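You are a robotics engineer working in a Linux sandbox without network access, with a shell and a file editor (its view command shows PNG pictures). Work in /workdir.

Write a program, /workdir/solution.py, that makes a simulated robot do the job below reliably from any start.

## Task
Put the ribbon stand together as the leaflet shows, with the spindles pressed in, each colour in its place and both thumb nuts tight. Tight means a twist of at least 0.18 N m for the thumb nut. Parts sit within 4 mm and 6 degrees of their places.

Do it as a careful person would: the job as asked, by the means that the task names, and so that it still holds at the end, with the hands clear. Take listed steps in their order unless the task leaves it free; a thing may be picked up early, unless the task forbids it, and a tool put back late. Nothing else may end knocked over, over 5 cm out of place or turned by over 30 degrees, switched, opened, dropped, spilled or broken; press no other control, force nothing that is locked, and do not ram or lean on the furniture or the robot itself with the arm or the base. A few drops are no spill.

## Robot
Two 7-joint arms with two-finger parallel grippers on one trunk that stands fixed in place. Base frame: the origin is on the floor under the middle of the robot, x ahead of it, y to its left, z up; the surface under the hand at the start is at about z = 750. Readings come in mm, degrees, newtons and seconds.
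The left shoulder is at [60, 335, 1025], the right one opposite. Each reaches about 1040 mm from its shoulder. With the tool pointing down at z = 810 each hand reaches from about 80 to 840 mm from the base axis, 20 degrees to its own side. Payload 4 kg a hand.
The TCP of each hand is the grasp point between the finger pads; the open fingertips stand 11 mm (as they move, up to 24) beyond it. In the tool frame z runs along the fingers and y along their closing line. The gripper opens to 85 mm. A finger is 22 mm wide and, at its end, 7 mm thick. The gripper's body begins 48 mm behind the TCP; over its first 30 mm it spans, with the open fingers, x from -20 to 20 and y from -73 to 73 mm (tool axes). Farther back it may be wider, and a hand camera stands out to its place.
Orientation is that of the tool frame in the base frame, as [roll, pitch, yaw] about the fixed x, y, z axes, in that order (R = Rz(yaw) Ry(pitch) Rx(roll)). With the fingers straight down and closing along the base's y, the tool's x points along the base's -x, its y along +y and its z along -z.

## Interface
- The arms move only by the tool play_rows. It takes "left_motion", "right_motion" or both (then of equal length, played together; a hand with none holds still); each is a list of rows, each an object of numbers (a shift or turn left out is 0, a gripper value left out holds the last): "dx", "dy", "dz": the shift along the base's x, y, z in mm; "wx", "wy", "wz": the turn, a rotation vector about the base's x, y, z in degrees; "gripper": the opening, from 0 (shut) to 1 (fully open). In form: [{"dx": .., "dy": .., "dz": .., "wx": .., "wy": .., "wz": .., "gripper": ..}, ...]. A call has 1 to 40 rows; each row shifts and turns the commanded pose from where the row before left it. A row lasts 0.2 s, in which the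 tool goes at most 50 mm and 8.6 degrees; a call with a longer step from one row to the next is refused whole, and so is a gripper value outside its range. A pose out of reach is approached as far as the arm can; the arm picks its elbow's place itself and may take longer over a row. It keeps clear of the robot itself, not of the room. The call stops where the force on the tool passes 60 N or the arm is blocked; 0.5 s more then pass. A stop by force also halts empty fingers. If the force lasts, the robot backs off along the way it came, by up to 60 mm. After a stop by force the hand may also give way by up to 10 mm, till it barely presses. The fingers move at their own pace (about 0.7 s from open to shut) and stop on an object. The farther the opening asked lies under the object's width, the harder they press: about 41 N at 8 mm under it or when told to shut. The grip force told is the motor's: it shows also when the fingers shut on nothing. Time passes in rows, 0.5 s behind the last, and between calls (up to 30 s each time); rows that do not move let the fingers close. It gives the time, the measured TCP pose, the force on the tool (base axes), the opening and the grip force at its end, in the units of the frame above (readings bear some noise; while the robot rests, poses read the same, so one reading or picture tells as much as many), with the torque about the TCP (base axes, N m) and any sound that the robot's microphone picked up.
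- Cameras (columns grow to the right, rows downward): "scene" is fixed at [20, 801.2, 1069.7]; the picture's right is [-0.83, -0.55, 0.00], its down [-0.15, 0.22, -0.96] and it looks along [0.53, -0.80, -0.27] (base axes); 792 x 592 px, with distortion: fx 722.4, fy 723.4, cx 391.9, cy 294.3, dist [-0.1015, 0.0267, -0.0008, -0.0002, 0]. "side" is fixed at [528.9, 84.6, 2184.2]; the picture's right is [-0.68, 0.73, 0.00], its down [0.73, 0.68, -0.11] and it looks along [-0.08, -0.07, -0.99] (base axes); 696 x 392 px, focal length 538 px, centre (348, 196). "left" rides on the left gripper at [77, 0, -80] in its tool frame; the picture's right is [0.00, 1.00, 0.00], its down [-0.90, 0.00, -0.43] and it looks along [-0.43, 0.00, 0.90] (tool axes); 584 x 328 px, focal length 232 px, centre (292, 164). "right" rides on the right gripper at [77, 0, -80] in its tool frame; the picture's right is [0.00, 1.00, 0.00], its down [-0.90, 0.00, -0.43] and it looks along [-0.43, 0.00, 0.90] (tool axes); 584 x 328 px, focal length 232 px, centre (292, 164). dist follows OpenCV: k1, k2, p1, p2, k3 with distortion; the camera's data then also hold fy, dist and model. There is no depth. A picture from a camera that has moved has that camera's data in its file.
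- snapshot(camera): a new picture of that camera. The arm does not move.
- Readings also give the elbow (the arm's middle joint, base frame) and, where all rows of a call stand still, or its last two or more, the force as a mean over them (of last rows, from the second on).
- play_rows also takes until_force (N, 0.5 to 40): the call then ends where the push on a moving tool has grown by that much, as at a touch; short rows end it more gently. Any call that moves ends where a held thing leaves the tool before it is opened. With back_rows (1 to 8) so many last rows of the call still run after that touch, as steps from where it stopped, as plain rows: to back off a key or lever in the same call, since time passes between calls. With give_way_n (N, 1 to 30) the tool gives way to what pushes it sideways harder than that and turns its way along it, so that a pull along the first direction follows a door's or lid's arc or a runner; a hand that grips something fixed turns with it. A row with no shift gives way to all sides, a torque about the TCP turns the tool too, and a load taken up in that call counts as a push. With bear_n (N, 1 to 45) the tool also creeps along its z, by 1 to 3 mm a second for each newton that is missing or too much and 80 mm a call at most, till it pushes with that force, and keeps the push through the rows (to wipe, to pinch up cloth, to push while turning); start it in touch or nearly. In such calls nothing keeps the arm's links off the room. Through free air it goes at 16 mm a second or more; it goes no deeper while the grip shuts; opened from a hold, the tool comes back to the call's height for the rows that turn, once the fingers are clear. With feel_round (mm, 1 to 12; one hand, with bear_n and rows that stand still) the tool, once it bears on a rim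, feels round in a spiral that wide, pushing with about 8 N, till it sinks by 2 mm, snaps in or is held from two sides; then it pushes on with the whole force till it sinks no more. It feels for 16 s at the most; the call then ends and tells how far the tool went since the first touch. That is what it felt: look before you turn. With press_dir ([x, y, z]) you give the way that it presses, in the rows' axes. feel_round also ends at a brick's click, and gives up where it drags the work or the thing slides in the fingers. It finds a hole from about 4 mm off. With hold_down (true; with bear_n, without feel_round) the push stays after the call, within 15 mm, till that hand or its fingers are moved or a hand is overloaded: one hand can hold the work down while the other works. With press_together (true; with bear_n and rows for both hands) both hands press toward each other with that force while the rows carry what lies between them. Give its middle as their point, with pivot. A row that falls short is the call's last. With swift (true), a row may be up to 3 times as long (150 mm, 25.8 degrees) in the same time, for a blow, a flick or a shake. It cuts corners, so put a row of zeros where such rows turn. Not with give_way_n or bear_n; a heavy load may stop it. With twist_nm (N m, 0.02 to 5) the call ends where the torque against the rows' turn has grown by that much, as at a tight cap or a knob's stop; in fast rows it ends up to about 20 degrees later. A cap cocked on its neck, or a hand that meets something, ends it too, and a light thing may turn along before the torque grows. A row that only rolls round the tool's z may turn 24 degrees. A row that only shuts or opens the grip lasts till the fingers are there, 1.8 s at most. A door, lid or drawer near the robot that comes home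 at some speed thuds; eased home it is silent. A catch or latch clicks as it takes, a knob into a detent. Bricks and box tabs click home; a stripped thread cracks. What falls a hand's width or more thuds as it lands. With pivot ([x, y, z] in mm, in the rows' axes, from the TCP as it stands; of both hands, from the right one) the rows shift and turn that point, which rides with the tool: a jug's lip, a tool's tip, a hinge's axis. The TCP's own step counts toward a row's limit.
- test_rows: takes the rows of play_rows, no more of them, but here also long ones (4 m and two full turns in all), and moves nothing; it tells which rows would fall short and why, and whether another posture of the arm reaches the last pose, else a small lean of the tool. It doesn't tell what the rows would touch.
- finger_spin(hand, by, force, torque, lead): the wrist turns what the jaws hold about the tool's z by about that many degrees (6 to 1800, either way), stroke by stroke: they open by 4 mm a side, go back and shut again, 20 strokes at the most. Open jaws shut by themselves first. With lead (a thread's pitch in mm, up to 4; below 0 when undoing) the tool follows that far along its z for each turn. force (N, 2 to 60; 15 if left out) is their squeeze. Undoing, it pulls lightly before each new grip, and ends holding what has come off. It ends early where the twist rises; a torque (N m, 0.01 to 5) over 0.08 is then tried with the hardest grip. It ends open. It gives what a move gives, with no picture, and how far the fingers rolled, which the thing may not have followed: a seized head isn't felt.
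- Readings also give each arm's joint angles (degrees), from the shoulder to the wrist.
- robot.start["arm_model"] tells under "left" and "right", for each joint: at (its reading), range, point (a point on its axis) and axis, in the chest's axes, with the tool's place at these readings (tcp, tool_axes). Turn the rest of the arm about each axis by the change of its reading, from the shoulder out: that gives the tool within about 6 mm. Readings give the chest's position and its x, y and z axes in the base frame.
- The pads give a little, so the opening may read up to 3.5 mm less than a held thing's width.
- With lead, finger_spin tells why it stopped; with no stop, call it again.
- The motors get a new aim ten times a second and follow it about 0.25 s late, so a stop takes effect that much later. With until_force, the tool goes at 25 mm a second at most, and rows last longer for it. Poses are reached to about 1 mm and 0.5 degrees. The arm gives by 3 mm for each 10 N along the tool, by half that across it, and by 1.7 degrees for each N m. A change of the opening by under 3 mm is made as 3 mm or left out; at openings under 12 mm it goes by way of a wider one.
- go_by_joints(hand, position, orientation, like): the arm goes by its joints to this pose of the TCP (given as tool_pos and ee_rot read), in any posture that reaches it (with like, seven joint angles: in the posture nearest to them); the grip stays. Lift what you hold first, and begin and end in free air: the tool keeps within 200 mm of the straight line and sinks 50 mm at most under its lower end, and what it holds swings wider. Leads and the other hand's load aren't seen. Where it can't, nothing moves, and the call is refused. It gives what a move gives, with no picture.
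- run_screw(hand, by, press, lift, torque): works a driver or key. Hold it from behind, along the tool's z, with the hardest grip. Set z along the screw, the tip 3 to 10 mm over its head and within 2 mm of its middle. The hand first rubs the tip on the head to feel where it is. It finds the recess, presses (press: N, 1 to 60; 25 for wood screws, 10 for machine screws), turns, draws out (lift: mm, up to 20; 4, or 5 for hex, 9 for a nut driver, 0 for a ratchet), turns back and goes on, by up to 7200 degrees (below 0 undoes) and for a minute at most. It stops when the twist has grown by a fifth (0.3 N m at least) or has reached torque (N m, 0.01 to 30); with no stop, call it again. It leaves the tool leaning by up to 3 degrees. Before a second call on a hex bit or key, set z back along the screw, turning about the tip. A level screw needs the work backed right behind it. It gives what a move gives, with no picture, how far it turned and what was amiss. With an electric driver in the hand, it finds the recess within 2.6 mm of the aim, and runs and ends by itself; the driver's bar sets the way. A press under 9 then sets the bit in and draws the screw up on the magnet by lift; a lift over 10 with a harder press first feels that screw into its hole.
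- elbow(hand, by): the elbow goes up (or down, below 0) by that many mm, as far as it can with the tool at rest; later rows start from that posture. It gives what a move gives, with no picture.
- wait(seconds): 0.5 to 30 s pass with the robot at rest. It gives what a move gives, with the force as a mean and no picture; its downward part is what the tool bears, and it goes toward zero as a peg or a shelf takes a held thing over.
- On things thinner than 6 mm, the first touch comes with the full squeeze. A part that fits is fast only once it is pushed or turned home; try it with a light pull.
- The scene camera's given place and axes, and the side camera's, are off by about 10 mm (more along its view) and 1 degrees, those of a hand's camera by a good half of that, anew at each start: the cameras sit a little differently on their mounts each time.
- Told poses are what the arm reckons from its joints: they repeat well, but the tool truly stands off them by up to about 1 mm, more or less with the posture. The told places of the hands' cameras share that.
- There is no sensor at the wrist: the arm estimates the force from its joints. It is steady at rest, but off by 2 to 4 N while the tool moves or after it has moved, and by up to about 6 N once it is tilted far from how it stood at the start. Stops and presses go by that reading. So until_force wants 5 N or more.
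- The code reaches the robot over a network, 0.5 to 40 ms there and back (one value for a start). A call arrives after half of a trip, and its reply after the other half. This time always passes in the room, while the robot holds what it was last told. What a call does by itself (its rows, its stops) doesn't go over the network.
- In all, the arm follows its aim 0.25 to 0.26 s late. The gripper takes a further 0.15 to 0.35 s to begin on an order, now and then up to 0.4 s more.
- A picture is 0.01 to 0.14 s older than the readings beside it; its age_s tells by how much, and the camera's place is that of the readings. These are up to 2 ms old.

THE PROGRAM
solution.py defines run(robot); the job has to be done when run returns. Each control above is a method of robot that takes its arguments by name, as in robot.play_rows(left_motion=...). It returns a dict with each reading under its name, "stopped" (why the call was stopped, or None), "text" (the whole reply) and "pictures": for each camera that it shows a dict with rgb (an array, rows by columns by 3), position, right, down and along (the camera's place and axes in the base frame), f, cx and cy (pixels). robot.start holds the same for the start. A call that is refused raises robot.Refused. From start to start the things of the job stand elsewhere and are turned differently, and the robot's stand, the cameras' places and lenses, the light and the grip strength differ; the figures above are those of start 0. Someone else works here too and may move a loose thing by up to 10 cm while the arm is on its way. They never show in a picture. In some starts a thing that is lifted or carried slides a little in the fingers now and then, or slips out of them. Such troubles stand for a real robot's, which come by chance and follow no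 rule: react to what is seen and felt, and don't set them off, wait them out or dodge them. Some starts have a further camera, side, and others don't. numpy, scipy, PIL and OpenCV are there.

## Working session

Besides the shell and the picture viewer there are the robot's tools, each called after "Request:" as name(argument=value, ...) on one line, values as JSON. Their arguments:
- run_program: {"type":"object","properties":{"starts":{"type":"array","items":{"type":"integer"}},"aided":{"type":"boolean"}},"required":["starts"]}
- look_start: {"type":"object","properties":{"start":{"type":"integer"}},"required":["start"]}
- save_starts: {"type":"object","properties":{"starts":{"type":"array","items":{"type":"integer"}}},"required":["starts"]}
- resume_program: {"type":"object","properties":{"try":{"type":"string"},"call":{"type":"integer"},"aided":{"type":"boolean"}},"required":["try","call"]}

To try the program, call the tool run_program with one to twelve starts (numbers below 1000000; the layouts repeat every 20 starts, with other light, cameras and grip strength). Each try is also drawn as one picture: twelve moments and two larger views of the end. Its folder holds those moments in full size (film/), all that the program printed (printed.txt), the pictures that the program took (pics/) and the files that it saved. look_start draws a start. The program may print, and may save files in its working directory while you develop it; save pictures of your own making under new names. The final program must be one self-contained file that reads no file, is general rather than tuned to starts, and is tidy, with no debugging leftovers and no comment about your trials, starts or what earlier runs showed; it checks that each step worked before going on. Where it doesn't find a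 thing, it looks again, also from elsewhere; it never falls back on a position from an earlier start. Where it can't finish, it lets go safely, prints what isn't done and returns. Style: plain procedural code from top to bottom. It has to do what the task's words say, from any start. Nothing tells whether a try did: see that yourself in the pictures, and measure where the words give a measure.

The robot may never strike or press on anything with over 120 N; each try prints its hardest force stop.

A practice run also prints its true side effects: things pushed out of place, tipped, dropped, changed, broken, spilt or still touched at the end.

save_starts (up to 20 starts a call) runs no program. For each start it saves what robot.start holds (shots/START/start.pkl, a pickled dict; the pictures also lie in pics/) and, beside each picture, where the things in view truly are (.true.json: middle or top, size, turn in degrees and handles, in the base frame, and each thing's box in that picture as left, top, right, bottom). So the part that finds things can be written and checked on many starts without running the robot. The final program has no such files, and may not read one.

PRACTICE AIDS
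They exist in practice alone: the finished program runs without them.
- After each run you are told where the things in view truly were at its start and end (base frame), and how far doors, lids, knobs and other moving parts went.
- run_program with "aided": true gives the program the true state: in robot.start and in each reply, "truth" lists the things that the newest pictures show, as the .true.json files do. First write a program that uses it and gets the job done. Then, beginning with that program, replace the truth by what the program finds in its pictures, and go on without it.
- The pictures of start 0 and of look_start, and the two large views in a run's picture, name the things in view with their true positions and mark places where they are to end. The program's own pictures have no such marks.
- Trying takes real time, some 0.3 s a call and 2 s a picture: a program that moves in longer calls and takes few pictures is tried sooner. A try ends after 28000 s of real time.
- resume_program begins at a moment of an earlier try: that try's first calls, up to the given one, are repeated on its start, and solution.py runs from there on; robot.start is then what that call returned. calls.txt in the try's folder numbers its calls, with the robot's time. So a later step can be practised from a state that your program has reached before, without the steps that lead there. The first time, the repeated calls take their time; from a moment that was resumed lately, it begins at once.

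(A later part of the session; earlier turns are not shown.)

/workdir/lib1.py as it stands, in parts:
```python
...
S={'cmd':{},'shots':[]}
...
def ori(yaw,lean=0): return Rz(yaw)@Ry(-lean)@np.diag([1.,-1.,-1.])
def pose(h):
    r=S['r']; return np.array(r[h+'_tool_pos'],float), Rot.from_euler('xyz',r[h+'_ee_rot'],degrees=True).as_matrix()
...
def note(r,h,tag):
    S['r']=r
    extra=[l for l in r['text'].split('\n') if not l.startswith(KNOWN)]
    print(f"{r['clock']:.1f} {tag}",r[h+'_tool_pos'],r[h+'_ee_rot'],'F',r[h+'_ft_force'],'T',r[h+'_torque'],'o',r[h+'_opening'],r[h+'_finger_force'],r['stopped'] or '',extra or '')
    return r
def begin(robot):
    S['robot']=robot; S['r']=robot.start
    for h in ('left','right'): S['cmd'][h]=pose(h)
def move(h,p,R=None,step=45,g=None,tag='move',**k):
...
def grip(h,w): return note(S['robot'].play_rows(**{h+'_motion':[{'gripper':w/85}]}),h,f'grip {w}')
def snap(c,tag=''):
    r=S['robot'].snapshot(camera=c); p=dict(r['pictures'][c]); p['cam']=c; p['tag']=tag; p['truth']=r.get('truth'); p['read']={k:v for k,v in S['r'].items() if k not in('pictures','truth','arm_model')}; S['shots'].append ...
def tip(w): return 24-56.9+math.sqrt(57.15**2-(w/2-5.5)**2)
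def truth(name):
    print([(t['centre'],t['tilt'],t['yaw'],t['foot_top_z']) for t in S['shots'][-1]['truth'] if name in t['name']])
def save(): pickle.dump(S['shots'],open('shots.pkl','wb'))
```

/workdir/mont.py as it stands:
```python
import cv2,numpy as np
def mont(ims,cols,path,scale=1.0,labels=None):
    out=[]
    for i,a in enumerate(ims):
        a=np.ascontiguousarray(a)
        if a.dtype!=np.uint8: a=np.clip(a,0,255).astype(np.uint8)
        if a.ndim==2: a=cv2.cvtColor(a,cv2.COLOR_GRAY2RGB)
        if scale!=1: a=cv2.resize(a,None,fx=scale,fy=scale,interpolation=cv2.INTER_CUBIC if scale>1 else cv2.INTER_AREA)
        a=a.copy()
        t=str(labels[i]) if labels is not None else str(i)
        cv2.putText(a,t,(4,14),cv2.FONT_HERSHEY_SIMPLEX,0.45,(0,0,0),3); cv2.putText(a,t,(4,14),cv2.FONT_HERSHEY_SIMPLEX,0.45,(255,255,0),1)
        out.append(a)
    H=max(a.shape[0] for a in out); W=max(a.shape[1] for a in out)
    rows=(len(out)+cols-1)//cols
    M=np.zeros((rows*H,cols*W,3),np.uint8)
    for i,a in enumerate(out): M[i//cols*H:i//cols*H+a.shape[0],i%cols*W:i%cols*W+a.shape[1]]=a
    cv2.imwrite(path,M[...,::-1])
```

```bash
cd /workdir
python3 -c "
import pickle,numpy as np
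from mont import mont
s=pickle.load(open('runs/006_start0/shots.pkl','rb'))
idx=list(range(12))
mont([s[i]['rgb'] for i in idx],3,'v/a.png',labels=[s[i]['tag'] for i in idx])
"
cat lib1.py > solution.py; cat >> solution.py <<'E'
def spool(h,name,c,H,v,seat,R0,R1,zrel):
    zt=R0[:,2]; e=tip(56)-9
    off=-zt*e
    g=np.array([*c,754+H-4])+off
    move(h,[g[0],g[1],930],R0,g=72); move(h,g+[0,0,45]); snap(h,'prespool')
    move(h,g,step=20); grip(h,0); snap(h,'gripspool')
    move(h,[g[0],g[1],900+H+e])
    t=np.array([533,v,0])-R1[:,2]*e
    move(h,[t[0],t[1],900+H+e],R1); snap(h,'hoverspool')
    move(h,t+[0,0,876+4+H-4]); snap(h,'lowspool')
    move(h,t+[0,0,max(seat+H-4+.5,zrel)],step=5,until_force=7,tag='down')
    grip(h,66); move(h,[t[0],t[1],930]); snap(h,'afterspool'); truth(name)
def run(robot):
  try:
    begin(robot); h='left'
    for v in (-82,0):
        move(h,[533,v,930],ori(0),g=0); move(h,[533,v,906])
        move(h,[533,v,896],step=2,until_force=6,tag='touch')
        for k in range(3):
            note(robot.play_rows(left_motion=[{}]*3,bear_n=22+5*k),h,'bear'); S['cmd'][h]=pose(h)
            if 'snap' in S['r']['text']: break
        move(h,[533,v,930])
    snap(h); truth('spindle')
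    spool(h,'white',(462,359),42,82,773.5,ori(0),ori(-70),0)
    spool(h,'black',(380,315),21,-82,773.5,ori(0),ori(-70),818)
    move(h,[430,330,950],ori(0))
    h='right'
    spool(h,'yellow',(484,-402),28,0,773.5,ori(0,30),ori(20,30),0)
    spool(h,'red',(380,-403),21,82,815.5,ori(0,20),ori(40,20),0)
    snap('scene')
  finally: save()
E
```

```text
(no output)
```

View /workdir/v/a.png

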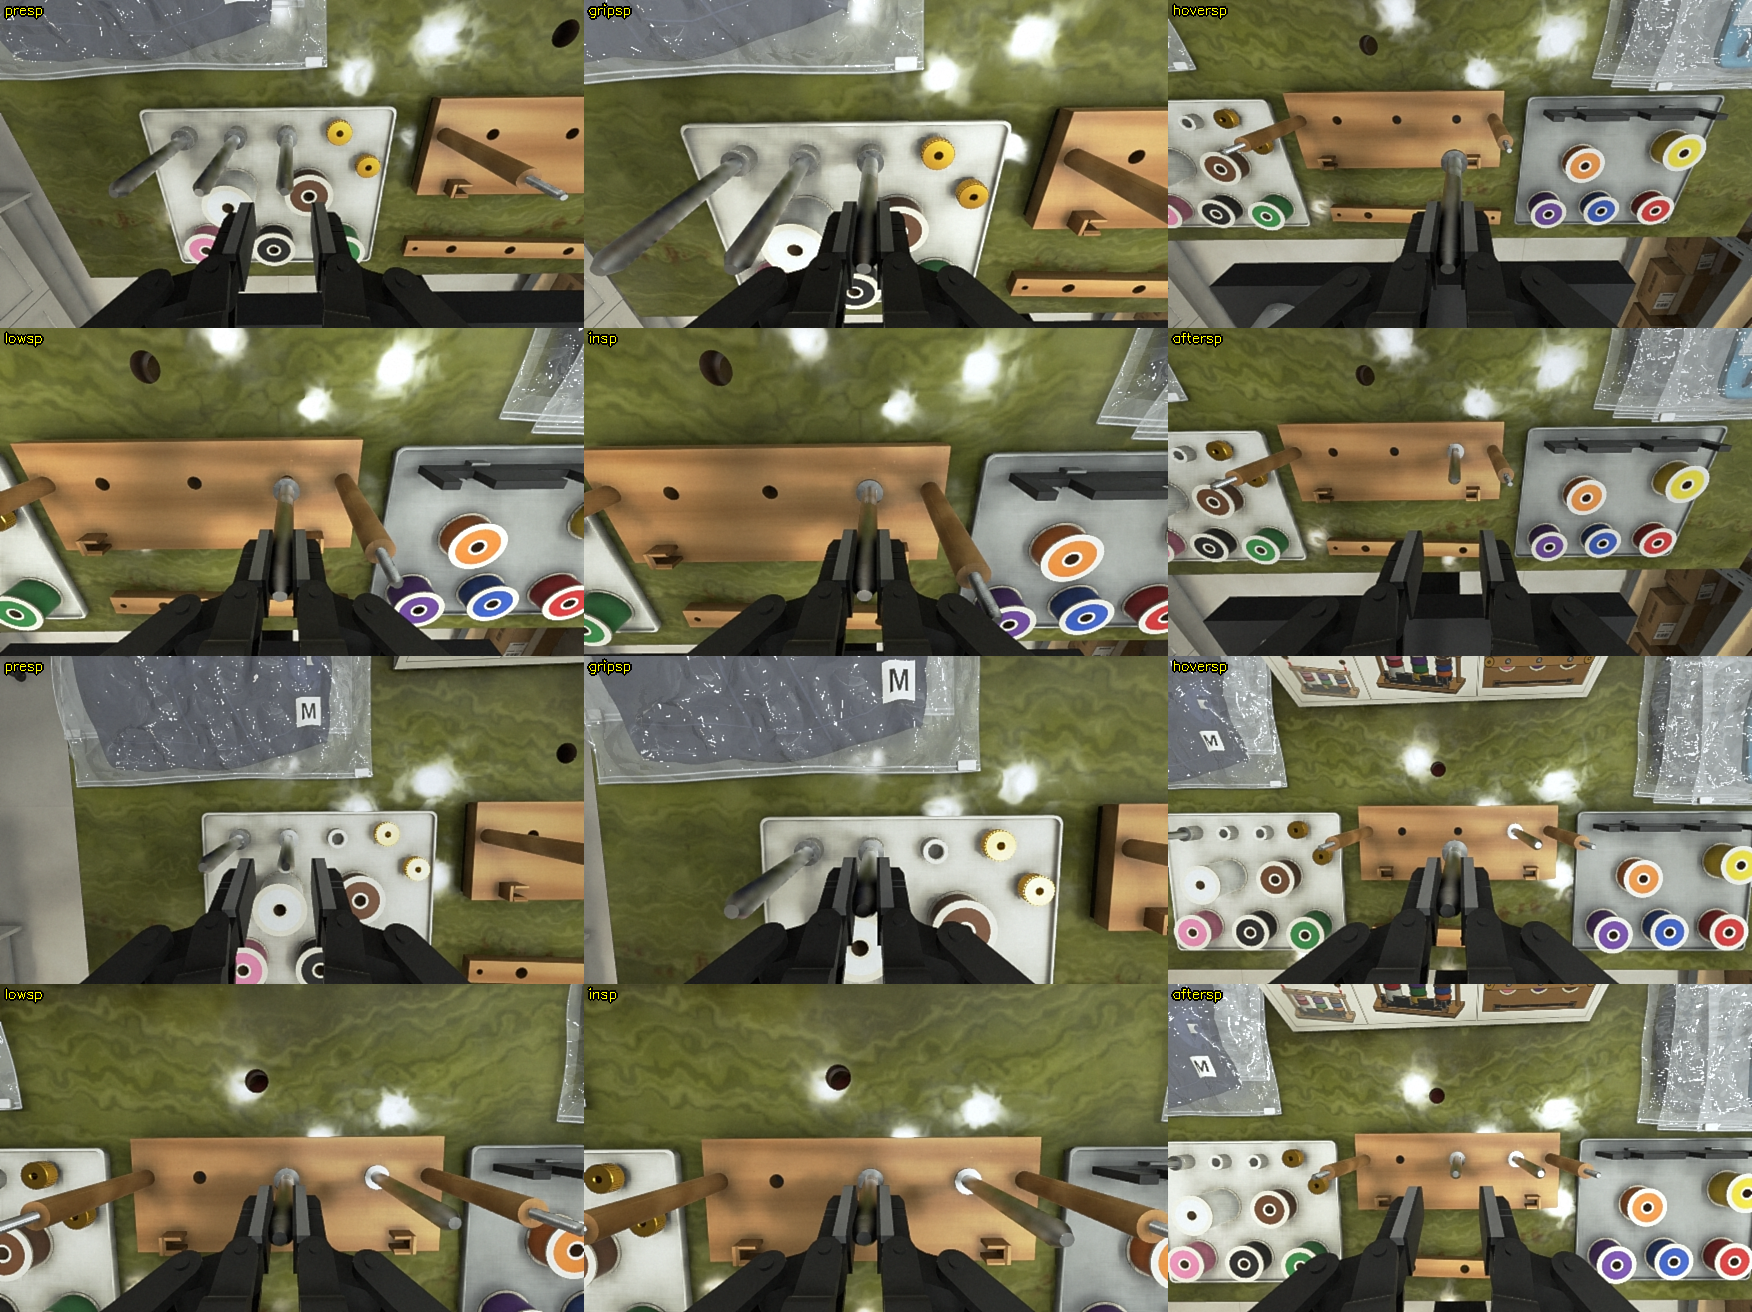

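Request:
resume_program(try="006_start0", call=72, aided=true)

```text
start 0: the program crashed; ended at 165 s after 63 calls; force stops 0; side effects: none; picture: runs/007_start0/film.png
truly, at the start (base frame, mm): ribbon stand base middle [515.0, 0.0, 818.0], turned -90.0 degrees; white ribbon spool middle [462.0, 359.0, 775.0], turned -90.0 degrees; red ribbon spool middle [380.0, -403.0, 764.0], turned -90.0 degrees; pink ribbon spool middle [380.0, 403.0, 764.0], turned -90.0 degrees; yellow ribbon spool middle [484.0, -402.0, 768.0], turned 109.0 degrees; green ribbon spool middle [380.0, 227.0, 768.0], turned -90.0 degrees; purple ribbon spool middle [380.0, -227.0, 768.0], turned -90.0 degrees; black ribbon spool middle [380.0, 315.0, 764.0], turned -90.0 degrees; orange ribbon spool middle [462.0, -271.0, 764.0], turned -90.0 degrees; blue ribbon spool middle [380.0, -315.0, 764.0], turned -90.0 degrees; brown ribbon spool middle [462.0, 271.0, 764.0], turned -90.0 degrees; ribbon guide middle [538.0, -315.0, 774.0], turned -90.0 degrees; top bar middle [362.0, -10.0, 756.0], turned -92.0 degrees; spindle middle [530.0, 405.0, 813.0], turned -90.0 degrees; spindle middle [530.0, 350.0, 813.0], turned -90.0 degrees; spindle middle [530.0, 295.0, 813.0], turned -90.0 degrees
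truly, at the end (base frame, mm): ribbon stand base middle [515.0, 0.0, 818.0], turned -90.0 degrees; white ribbon spool middle [534.0, 82.0, 795.0], turned -160.0 degrees; red ribbon spool middle [380.0, -403.0, 764.0], turned -90.0 degrees; pink ribbon spool middle [380.0, 403.0, 764.0], turned -90.0 degrees; yellow ribbon spool middle [533.0, 0.0, 788.0], turned 129.0 degrees; green ribbon spool middle [380.0, 227.0, 768.0], turned -90.0 degrees; purple ribbon spool middle [380.0, -227.0, 768.0], turned -90.0 degrees; black ribbon spool middle [533.0, -82.0, 785.0], turned -160.0 degrees; orange ribbon spool middle [462.0, -271.0, 764.0], turned -90.0 degrees; blue ribbon spool middle [380.0, -315.0, 764.0], turned -90.0 degrees; brown ribbon spool middle [462.0, 271.0, 764.0], turned -90.0 degrees; ribbon guide middle [538.0, -315.0, 774.0], turned -90.0 degrees; top bar middle [362.0, -10.0, 756.0], turned -92.0 degrees; spindle middle [533.0, 82.0, 817.0], turned -89.0 degrees; spindle middle [533.0, 0.0, 817.0], turned -90.0 degrees; spindle middle [533.0, -82.0, 817.0], turned -90.0 degrees
.3, -402.8, 832.9] [179.9, -29.9, 0.1] F [-0.4, -0.9, 0.2] T [-0.11, 0.03, 0.05] o 72.4 0.0  
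139.6 move [478.7, -402.0, 787.2] [478.8, -402.2, 787.3] [-180.0, -29.8, 0.1] F [-0.8, -1.5, -2.6] T [0.01, -0.26, 0.1] o 72.4 0.1  
141.5 grip 0 [478.5, -402.2, 787.2] [-180.0, -29.8, 0.1] F [-0.5, -1.6, -2.5] T [-0.03, -0.23, 0.13] o 54.7 40.7  
144.0 move [478.7, -402.0, 938.6] [479.0, -402.0, 939.6] [179.9, -29.8, 0.1] F [-0.2, 0.7, -2.7] T [-0.22, -0.17, -0.03] o 54.7 41.1  
147.2 move [528.0, -1.8, 938.6] [527.8, -2.6, 938.8] [-179.9, -29.9, 20.2] F [-0.8, -0.6, -1.5] T [-0.11, 0.05, 0.05] o 54.7 40.5  
148.7 move [528.0, -1.8, 913.2] [527.8, -2.0, 913.8] [-179.9, -29.9, 20.2] F [0.0, -1.2, -1.7] T [0.0, 0.03, 0.06] o 54.7 40.3  
153.6 down [528.0, -1.8, 807.2] [528.0, -1.6, 807.6] [180.0, -29.9, 20.2] F [-1.5, -1.2, -1.6] T [0.07, -0.07, 0.04] o 54.7 40.9  
154.8 grip 66 [528.0, -1.6, 807.7] [180.0, -29.9, 20.2] F [-1.5, -1.1, -1.3] T [0.05, -0.05, 0.04] o 65.5 0.1  
155.9 move [528.0, -1.8, 930.0] [527.7, -2.4, 929.8] [-179.9, -29.8, 20.1] F [-0.4, -0.7, -1.2] T [0.0, -0.17, 0.07] o 65.5 0.1  
[([533.0, 0.0, 788.0], 0, 129.0, [774.0, 802.0])]
158.6 move [376.4, -403.0, 930.0] [375.0, -402.9, 930.0] [-179.8, -20.2, -0.2] F [-1.3, -0.4, -1.7] T [-0.1, -0.22, 0.19] o 72.7 0.0  
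161.8 move [376.4, -403.0, 826.0] [375.5, -402.3, 826.2] [-180.0, -20.1, 0.0] F [-2.9, 0.7, 0.1] T [-0.29, -0.3, -0.12] o 72.7 0.1  
164.7 move [376.4, -403.0, 781.0] [377.8, -403.5, 796.7] [-179.9, -19.5, 0.2] F [-0.2, -0.8, -1.4] T [-0.11, 0.04, 0.03] o 72.7 0.1  ['right hand out of reach, approached as far as the arm can: row 3 (row 3: joint 4 at its end (1 is at the shoulder); short by 16.0 mm and 0.0 degrees)']
Traceback (most recent call last):
  File "solution.py", line 63, in run
    spool(h,'red',(380,-403),21,82,815.5,ori(0,20),ori(40,20),0)
    ~~~~~^^^^^^^^^^^^^^^^^^^^^^^^^^^^^^^^^^^^^^^^^^^^^^^^^^^^^^^
  File "solution.py", line 40, in spool
    move(h,g,step=20); grip(h,0); snap(h,'gripspool')
    ~~~~^^^^^^^^^^^^^
  File "solution.py", line 25, in move
    if 'out of reach' in r['text'] and np.linalg.norm(pose(h)[0]-p)>5: raise Exception('reach')
                                                                       ^^^^^^^^^^^^^^^^^^^^^^^^
Exception: reach
```

```bash
cd /workdir; grep -v "^[0-9.]* move" runs/007*/printed.txt | cut -c1-210 | head -32; tail -12 runs/007*/calls.txt; python3 -c "
import pickle,numpy as np
from mont import mont
s=pickle.load(open('runs/007_start0/shots.pkl','rb'))
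idx=[1,2,3,4,5,8,10,11,12,13,14,15]
mont([s[i]['rgb'] for i in idx],3,'v/a.png',labels=[s[i]['tag'] for i in idx])
"
```

```text
85.7 touch [533.0, -82.0, 896.0] [533.7, -82.7, 901.2] [179.8, 0.2, 0.1] F [1.1, -0.6, 1.2] T [-0.04, 0.28, 0.13] o 0.0 28.9 stopped in row 5 (left hand): the force on the tool changed by as much as was asked; 
86.8 bear [535.1, -84.0, 899.8] [179.3, -0.5, 0.1] F [-1.4, 0.2, 17.1] T [0.16, 0.02, 0.14] o 0.0 30.6  ['heard: snap']
90.7 touch [533.0, 0.0, 896.0] [531.5, 1.1, 900.3] [-179.7, 0.4, 0.0] F [1.1, -0.5, -0.2] T [-0.06, -0.1, -0.09] o 0.0 28.2 stopped in row 3 (left hand): the force on the tool changed by as much as was asked; t
91.9 bear [531.8, 0.8, 900.1] [-179.6, 0.2, 0.0] F [-4.3, 4.3, 19.8] T [-0.26, -0.11, -0.11] o 0.0 31.0  
93.0 bear [531.8, 0.8, 900.1] [-179.8, -0.1, 0.0] F [-5.5, 5.1, 26.8] T [-0.28, -0.06, -0.1] o 0.0 31.1  
94.1 bear [531.9, 0.8, 900.0] [-179.9, -0.1, 0.0] F [-7.2, 6.2, 31.2] T [-0.28, -0.08, -0.1] o 0.0 30.8  
[([533.0, 82.0, 817.0], 0, -89.0, [757.0, 876.0]), ([533.0, 0.0, 817.0], 0, -90.0, [757.0, 876.0]), ([533.0, -82.0, 817.0], 0, -90.0, [757.0, 876.0])]
102.6 grip 0 [462.7, 358.4, 802.8] [179.9, -0.1, -0.2] F [-0.4, 1.0, -0.3] T [-0.14, -0.26, 0.03] o 56.0 40.7  
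112.5 down [533.0, 82.0, 822.6] [534.5, 81.1, 827.9] [179.9, -0.3, -70.0] F [0.1, -0.4, 1.3] T [0.12, 0.04, 0.01] o 56.0 40.6 stopped in row 22 (left hand): the force on the tool changed by as much as was asked
113.4 grip 66 [534.5, 81.0, 827.9] [179.8, 0.2, -70.0] F [0.0, -0.2, -0.1] T [0.12, 0.04, 0.06] o 66.1 0.1  
[([534.0, 82.0, 795.0], 0, -160.0, [774.0, 816.0])]
120.9 grip 0 [379.6, 315.2, 781.4] [179.7, 0.4, -0.1] F [-0.1, 0.1, -0.3] T [-0.09, -0.08, 0.08] o 56.0 40.1  
129.7 down [533.0, -82.0, 828.6] [532.3, -81.6, 828.5] [179.8, 0.2, -70.2] F [-0.4, -1.3, -0.2] T [-0.01, 0.0, 0.21] o 56.0 40.9  
130.8 grip 66 [532.3, -81.6, 828.5] [179.8, 0.2, -70.2] F [-0.4, -1.4, 0.3] T [0.0, -0.02, 0.21] o 65.5 0.2  
[([533.0, -82.0, 785.0], 0, -160.0, [774.0, 795.0])]
141.5 grip 0 [478.5, -402.2, 787.2] [-180.0, -29.8, 0.1] F [-0.5, -1.6, -2.5] T [-0.03, -0.23, 0.13] o 54.7 40.7  
153.6 down [528.0, -1.8, 807.2] [528.0, -1.6, 807.6] [180.0, -29.9, 20.2] F [-1.5, -1.2, -1.6] T [0.07, -0.07, 0.04] o 54.7 40.9  
154.8 grip 66 [528.0, -1.6, 807.7] [180.0, -29.9, 20.2] F [-1.5, -1.1, -1.3] T [0.05, -0.05, 0.04] o 65.5 0.1  
[([533.0, 0.0, 788.0], 0, 129.0, [774.0, 802.0])]
Traceback (most recent call last):
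  File "solution.py", line 63, in run
    spool(h,'red',(380,-403),21,82,815.5,ori(0,20),ori(40,20),0)
    ~~~~~^^^^^^^^^^^^^^^^^^^^^^^^^^^^^^^^^^^^^^^^^^^^^^^^^^^^^^^
  File "solution.py", line 40, in spool
    move(h,g,step=20); grip(h,0); snap(h,'gripspool')
    ~~~~^^^^^^^^^^^^^
  File "solution.py", line 25, in move
    if 'out of reach' in r['text'] and np.linalg.norm(pose(h)[0]-p)>5: raise Exception('reach')
124 147.2 s play_rows
125 147.2 s snapshot
126 148.7 s play_rows
127 148.7 s snapshot
128 153.6 s play_rows
129 154.8 s play_rows
130 155.9 s play_rows
131 155.9 s snapshot
132 158.6 s play_rows
133 161.8 s play_rows
134 161.8 s snapshot
135 164.7 s play_rows
```

View /workdir/v/a.png

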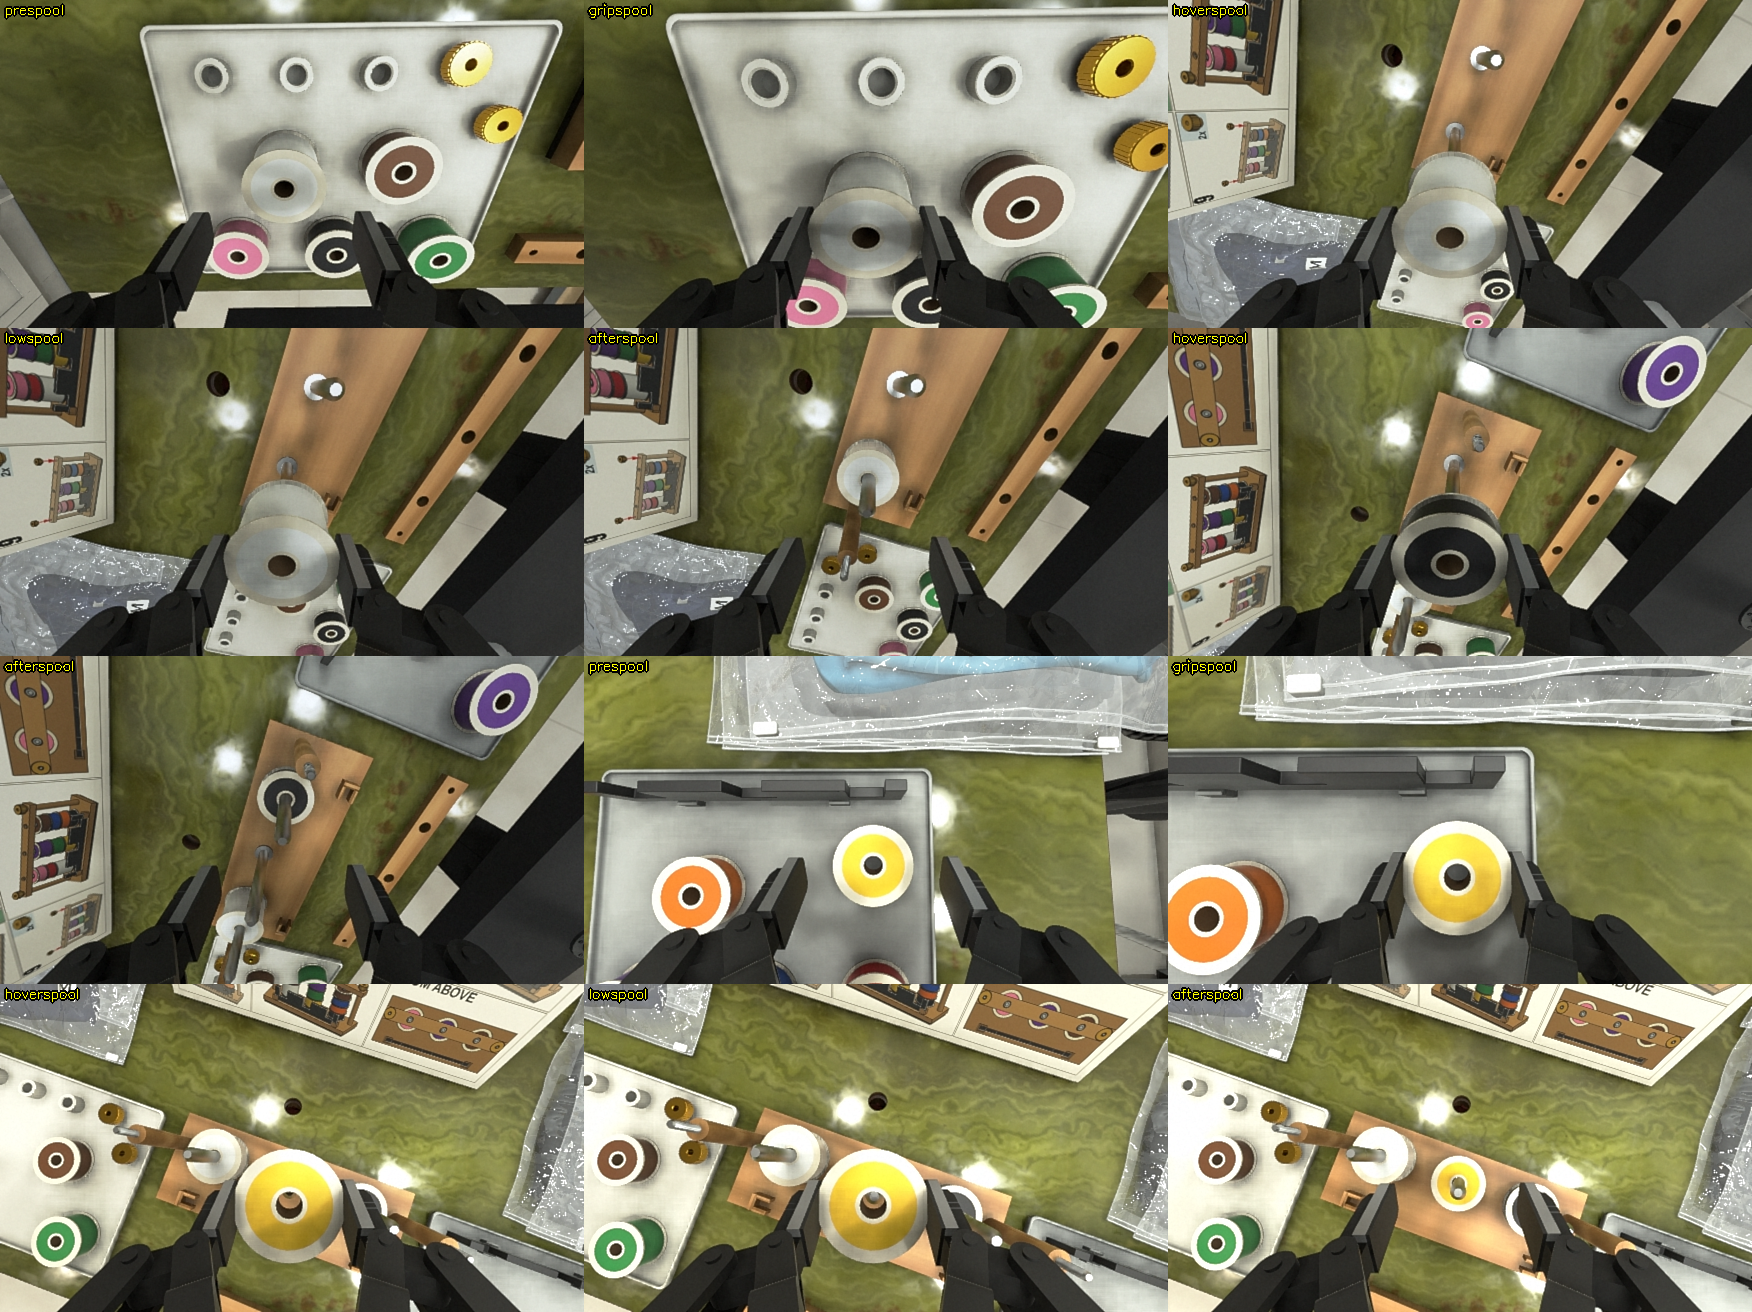

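```bash
cd /workdir
cat lib1.py > solution.py; cat >> solution.py <<'E'
def run(robot):
  try:
    begin(robot); h='right'
    move(h,[538,-356,900],ori(90),g=30); snap(h,'preguide')
    move(h,[538,-356,830]); snap(h,'preguide')
    move(h,[538,-356,798],step=20); grip(h,0); snap(h,'gripguide')
    move(h,[538,-356,820],step=10); move(h,[538,-356,950]); move(h,[473,-41,950]); snap(h,'hoverguide')
    move(h,[473,-41,835]); snap(h,'lowguide')
    move(h,[473,-41,808],step=2,until_force=6,tag='down'); truth('guide')
    grip(h,20); move(h,[473,-41,950]); snap(h,'afterguide'); truth('guide')
    move(h,[430,-330,1000],ori(0))
    h='left'
    move(h,[362.5,-10,900],ori(-92),g=50); snap(h,'prebar')
    move(h,[362.5,-10,775.6],step=30); grip(h,0); snap(h,'gripbar')
    move(h,[362.5,-10,940]); move(h,[533,0,940],ori(-90)); snap(h,'hoverbar')
    move(h,[533,0,917]); snap(h,'lowbar')
    move(h,[533,0,885],step=2,until_force=6,tag='down')
    grip(h,40); move(h,[533,0,980]); snap(h,'afterbar'); truth('bar')
    for c,v in (((535,240),132),((495,205),-132)):
        move(h,[*c,980],ori(-45),g=42); move(h,[*c,830]); snap(h,'prenut')
        move(h,[*c,780.7],step=20); grip(h,0); snap(h,'gripnut')
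        move(h,[*c,950]); move(h,[533,v,950]); snap(h,'hovernut')
        move(h,[533,v,918]); snap(h,'lownut')
        move(h,[533,v,900],step=1.5,until_force=6,tag='down'); snap(h,'onnut')
        for k in range(5):
            r=note(robot.finger_spin(hand=h,by=360 if k==0 else 1800,lead=1.0,torque=0.25,force=15),h,'spin'); S['cmd'][h]=pose(h)
            print(list(r.keys())[18:]); snap(h,'spun')
            if r['stopped'] or 'twist' in r['text']: break
        move(h,pose(h)[0]+[0,0,60]); snap(h,'afternut')
    snap('scene')
  finally: save()
E
```

```text
(no output)
```

Request:
resume_program(try="007_start0", call=130, aided=true)

```text
start 0: the program ran to its end; ended at 432 s after 73 calls; force stops 0; side effects: none; picture: runs/008_start0/film.png
truly, at the start (base frame, mm): ribbon stand base middle [515.0, 0.0, 818.0], turned -90.0 degrees; white ribbon spool middle [462.0, 359.0, 775.0], turned -90.0 degrees; red ribbon spool middle [380.0, -403.0, 764.0], turned -90.0 degrees; pink ribbon spool middle [380.0, 403.0, 764.0], turned -90.0 degrees; yellow ribbon spool middle [484.0, -402.0, 768.0], turned 109.0 degrees; green ribbon spool middle [380.0, 227.0, 768.0], turned -90.0 degrees; purple ribbon spool middle [380.0, -227.0, 768.0], turned -90.0 degrees; black ribbon spool middle [380.0, 315.0, 764.0], turned -90.0 degrees; orange ribbon spool middle [462.0, -271.0, 764.0], turned -90.0 degrees; blue ribbon spool middle [380.0, -315.0, 764.0], turned -90.0 degrees; brown ribbon spool middle [462.0, 271.0, 764.0], turned -90.0 degrees; ribbon guide middle [538.0, -315.0, 774.0], turned -90.0 degrees; top bar middle [362.0, -10.0, 756.0], turned -92.0 degrees; spindle middle [530.0, 405.0, 813.0], turned -90.0 degrees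; spindle middle [530.0, 350.0, 813.0], turned -90.0 degrees; spindle middle [530.0, 295.0, 813.0], turned -90.0 degrees
truly, at the end (base frame, mm): ribbon stand base middle [515.0, 0.0, 818.0], turned -90.0 degrees; white ribbon spool middle [533.0, 83.0, 795.0], turned -160.0 degrees; red ribbon spool middle [380.0, -403.0, 764.0], turned -90.0 degrees; pink ribbon spool middle [380.0, 403.0, 764.0], turned -90.0 degrees; yellow ribbon spool middle [533.0, 1.0, 788.0], turned 129.0 degrees; green ribbon spool middle [380.0, 227.0, 768.0], turned -90.0 degrees; purple ribbon spool middle [380.0, -227.0, 768.0], turned -90.0 degrees; black ribbon spool middle [532.0, -82.0, 785.0], turned -160.0 degrees; orange ribbon spool middle [462.0, -271.0, 764.0], turned -90.0 degrees; blue ribbon spool middle [380.0, -315.0, 764.0], turned -90.0 degrees; brown ribbon spool middle [462.0, 271.0, 764.0], turned -90.0 degrees; ribbon guide middle [473.0, 0.0, 791.0], turned -90.0 degrees; top bar middle [532.0, 0.0, 871.0], turned -90.0 degrees; spindle middle [533.0, 82.0, 817.0], turned -89.0 degrees; spindle middle [533.0, 0.0, 817.0], turned -90.0 degrees; spindle middle [533.0, -82.0, 817.0], turned -90.0 degrees
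', 'chest position', 'chest axes', 'fingers rolled', 'strokes', 'truth', 'pictures']
396.2 spin [532.7, 132.2, 907.7] [-179.8, -0.3, -66.1] F [0.6, 0.4, -1.2] T [-0.15, 0.23, 0.0] o 38.3 0.0 the twist at the wrist rose to the torque asked for ['fingers rolled: 193.0', 'strokes: 4', 'stopped: the twist at the wrist rose to the torque asked for']
['right_finger_force', 'right_joint angles', 'right_elbow', 'chest position', 'chest axes', 'fingers rolled', 'strokes', 'truth', 'pictures']
397.3 move [532.7, 132.2, 967.7] [532.5, 131.8, 967.8] [-179.8, -0.4, -66.1] F [0.7, -0.7, -0.1] T [0.06, -0.04, 0.07] o 38.3 0.1  
398.4 move [495.0, 205.0, 980.0] [494.3, 204.9, 980.2] [180.0, -0.1, -45.0] F [-0.4, -0.7, -1.9] T [0.12, -0.13, -0.02] o 42.5 0.1  
399.8 move [495.0, 205.0, 830.0] [495.3, 204.8, 830.2] [180.0, 0.1, -45.2] F [-0.2, 0.3, -1.6] T [-0.06, -0.03, -0.09] o 42.5 0.0  
400.9 move [495.0, 205.0, 780.7] [499.9, 202.6, 788.2] [-179.8, -2.0, -45.1] F [1.3, -0.6, 12.6] T [-1.01, -0.55, 0.18] o 42.5 0.2  
402.3 grip 0 [499.7, 202.4, 788.1] [-180.0, -2.0, -45.2] F [4.0, -1.3, 11.2] T [-0.84, -0.14, 0.23] o 25.2 40.6  
403.6 move [495.0, 205.0, 950.0] [494.2, 205.0, 948.8] [179.9, 0.1, -45.5] F [0.7, 0.6, -2.8] T [-0.11, 0.22, -0.08] o 25.2 40.3  
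405.8 move [533.0, -132.0, 950.0] [533.4, -132.0, 949.4] [-179.9, 0.1, -45.4] F [-0.7, 0.6, -0.1] T [-0.31, -0.1, 0.05] o 25.2 40.5  
406.6 move [533.0, -132.0, 918.0] [533.7, -132.3, 919.9] [-180.0, -0.3, -45.4] F [0.6, -2.5, 2.6] T [-0.01, -0.24, 0.09] o 25.2 40.5  
408.0 down [533.0, -132.0, 900.0] [533.8, -132.1, 919.9] [-180.0, 0.0, -45.4] F [0.6, -0.5, 0.7] T [-0.07, -0.05, 0.1] o 25.2 41.1 stopped in row 4 (left hand): the force on the tool changed by as much as was asked; the commanded pose now lies on the row's line, as far along as the tool got ["stopped in row 4 (left hand): the force on the tool changed by as much as was asked; the commanded pose now lies on the row's line, as far along as the tool got"]
430.5 spin [534.8, -131.3, 917.1] [179.9, -0.1, -35.3] F [0.2, -0.8, -0.4] T [0.12, -0.05, 0.16] o 0.0 33.3 the grip shut on nothing ['heard: thud', 'fingers rolled: 170.0', 'strokes: 2', 'stopped: the grip shut on nothing']
['right_finger_force', 'right_joint angles', 'right_elbow', 'chest position', 'chest axes', 'heard', 'fingers rolled', 'strokes', 'truth', 'pictures']
431.5 move [534.8, -131.3, 977.1] [534.6, -131.0, 976.4] [179.9, -0.1, -35.3] F [-0.3, -1.5, -2.1] T [0.17, -0.09, 0.02] o 0.0 33.1
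```

```bash
cd /workdir; grep -v "^[0-9.]* move" runs/008*/printed.txt | cut -c1-520 | head -42; tail -3 runs/008*/calls.txt
```

```text
161.7 grip 0 [538.0, -355.9, 798.7] [179.9, -0.1, 89.9] F [-0.9, -0.1, 0.8] T [-0.07, -0.03, 0.19] o 7.9 40.6  
171.3 down [473.0, -41.0, 808.0] [473.8, -40.7, 815.6] [179.9, -0.1, 89.9] F [-1.1, 0.4, -0.4] T [-0.25, -0.12, 0.0] o 7.9 41.0 stopped in row 14 (right hand): the force on the tool changed by as much as was asked; the commanded pose now lies on the row's line, as far along as the tool got ["stopped in row 14 (right hand): the force on the tool changed by as much as was asked; the commanded pose now lies on the row's line, as far along as the tool got"]
[([474.0, 0.0, 811.0], 0, -90.0, [791.0, 831.0])]
173.2 grip 20 [473.8, -40.7, 815.6] [179.9, -0.1, 89.9] F [-0.8, 0.5, 0.3] T [-0.26, -0.1, 0.03] o 20.0 0.1  
[([474.0, 0.0, 791.0], 0, -90.0, [771.0, 811.0])]
183.5 grip 0 [361.3, -9.2, 775.2] [179.9, -0.1, -92.1] F [-0.1, 0.1, 0.2] T [0.3, 0.02, 0.15] o 28.1 40.6  
190.8 down [533.0, 0.0, 885.0] [532.7, 0.4, 890.2] [180.0, -0.1, -90.1] F [1.1, 0.9, -0.9] T [-0.14, -0.02, 0.11] o 28.1 40.8 stopped in row 16 (left hand): the force on the tool changed by as much as was asked; the commanded pose now lies on the row's line, as far along as the tool got ["stopped in row 16 (left hand): the force on the tool changed by as much as was asked; the commanded pose now lies on the row's line, as far along as the tool got"]
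191.9 grip 40 [532.7, 0.4, 890.2] [180.0, -0.1, -90.1] F [-0.2, 0.5, -1.2] T [-0.09, -0.17, 0.14] o 40.3 0.1  
[([533.0, 0.0, 871.0], 0, -90.0, [865.0, 877.0])]
199.9 grip 0 [535.2, 240.4, 782.7] [-179.8, 0.0, -44.8] F [2.9, 0.8, 3.1] T [-0.11, -0.03, -0.05] o 25.2 41.8  
205.4 down [533.0, 132.0, 900.0] [532.7, 132.1, 911.5] [-179.8, 0.0, -44.8] F [0.0, -1.1, 0.4] T [0.08, -0.18, 0.13] o 25.2 40.6 stopped in row 8 (left hand): the force on the tool changed by as much as was asked; the commanded pose now lies on the row's line, as far along as the tool got ["stopped in row 8 (left hand): the force on the tool changed by as much as was asked; the commanded pose now lies on the row's line, as far along as the tool got"]
227.7 spin [533.2, 131.5, 910.8] [-179.9, 0.2, 135.3] F [-0.5, -0.1, -0.1] T [-0.05, -0.12, 0.04] o 38.3 0.1  ['fingers rolled: 360.0', 'strokes: 3']
['right_finger_force', 'right_joint angles', 'right_elbow', 'chest position', 'chest axes', 'fingers rolled', 'strokes', 'truth', 'pictures']
287.2 spin [533.0, 131.4, 909.7] [179.8, -0.3, 134.6] F [1.6, -0.4, -1.6] T [0.02, 0.15, 0.04] o 38.3 0.0  ['fingers rolled: 720.0', 'strokes: 5']
['right_finger_force', 'right_joint angles', 'right_elbow', 'chest position', 'chest axes', 'fingers rolled', 'strokes', 'truth', 'pictures']
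360.1 spin [532.6, 132.2, 907.9] [179.9, 0.4, 134.3] F [-0.1, -0.6, -1.1] T [0.09, 0.04, 0.13] o 38.3 0.0  ['fingers rolled: 900.0', 'strokes: 6']
['right_finger_force', 'right_joint angles', 'right_elbow', 'chest position', 'chest axes', 'fingers rolled', 'strokes', 'truth', 'pictures']
396.2 spin [532.7, 132.2, 907.7] [-179.8, -0.3, -66.1] F [0.6, 0.4, -1.2] T [-0.15, 0.23, 0.0] o 38.3 0.0 the twist at the wrist rose to the torque asked for ['fingers rolled: 193.0', 'strokes: 4', 'stopped: the twist at the wrist rose to the torque asked for']
['right_finger_force', 'right_joint angles', 'right_elbow', 'chest position', 'chest axes', 'fingers rolled', 'strokes', 'truth', 'pictures']
402.3 grip 0 [499.7, 202.4, 788.1] [-180.0, -2.0, -45.2] F [4.0, -1.3, 11.2] T [-0.84, -0.14, 0.23] o 25.2 40.6  
408.0 down [533.0, -132.0, 900.0] [533.8, -132.1, 919.9] [-180.0, 0.0, -45.4] F [0.6, -0.5, 0.7] T [-0.07, -0.05, 0.1] o 25.2 41.1 stopped in row 4 (left hand): the force on the tool changed by as much as was asked; the commanded pose now lies on the row's line, as far along as the tool got ["stopped in row 4 (left hand): the force on the tool changed by as much as was asked; the commanded pose now lies on the row's line, as far along as the tool got"]
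430.5 spin [534.8, -131.3, 917.1] [179.9, -0.1, -35.3] F [0.2, -0.8, -0.4] T [0.12, -0.05, 0.16] o 0.0 33.3 the grip shut on nothing ['heard: thud', 'fingers rolled: 170.0', 'strokes: 2', 'stopped: the grip shut on nothing']
['right_finger_force', 'right_joint angles', 'right_elbow', 'chest position', 'chest axes', 'heard', 'fingers rolled', 'strokes', 'truth', 'pictures']
201 431.5 s play_rows
202 431.5 s snapshot
203 431.5 s snapshot
```

```bash
cd /workdir
python3 -c "
import pickle,numpy as np
from mont import mont
s=pickle.load(open('runs/008_start0/shots.pkl','rb'))
print([(i,p['tag']) for i,p in enumerate(s)])
idx=[1,2,3,4,5,7,8,10,11,12,13,15,20,22,27]
mont([s[i]['rgb'] for i in idx],3,'v/a.png',labels=[str(i)+s[i]['tag'] for i in idx])
"
```

```text
[(0, 'preguide'), (1, 'preguide'), (2, 'gripguide'), (3, 'hoverguide'), (4, 'lowguide'), (5, 'afterguide'), (6, 'prebar'), (7, 'gripbar'), (8, 'hoverbar'), (9, 'lowbar'), (10, 'afterbar'), (11, 'prenut'), (12, 'gripnut'), (13, 'hovernut'), (14, 'lownut'), (15, 'onnut'), (16, 'spun'), (17, 'spun'), (18, 'spun'), (19, 'spun'), (20, 'afternut'), (21, 'prenut'), (22, 'gripnut'), (23, 'hovernut'), (24, 'lownut'), (25, 'onnut'), (26, 'spun'), (27, 'afternut'), (28, '')]
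```

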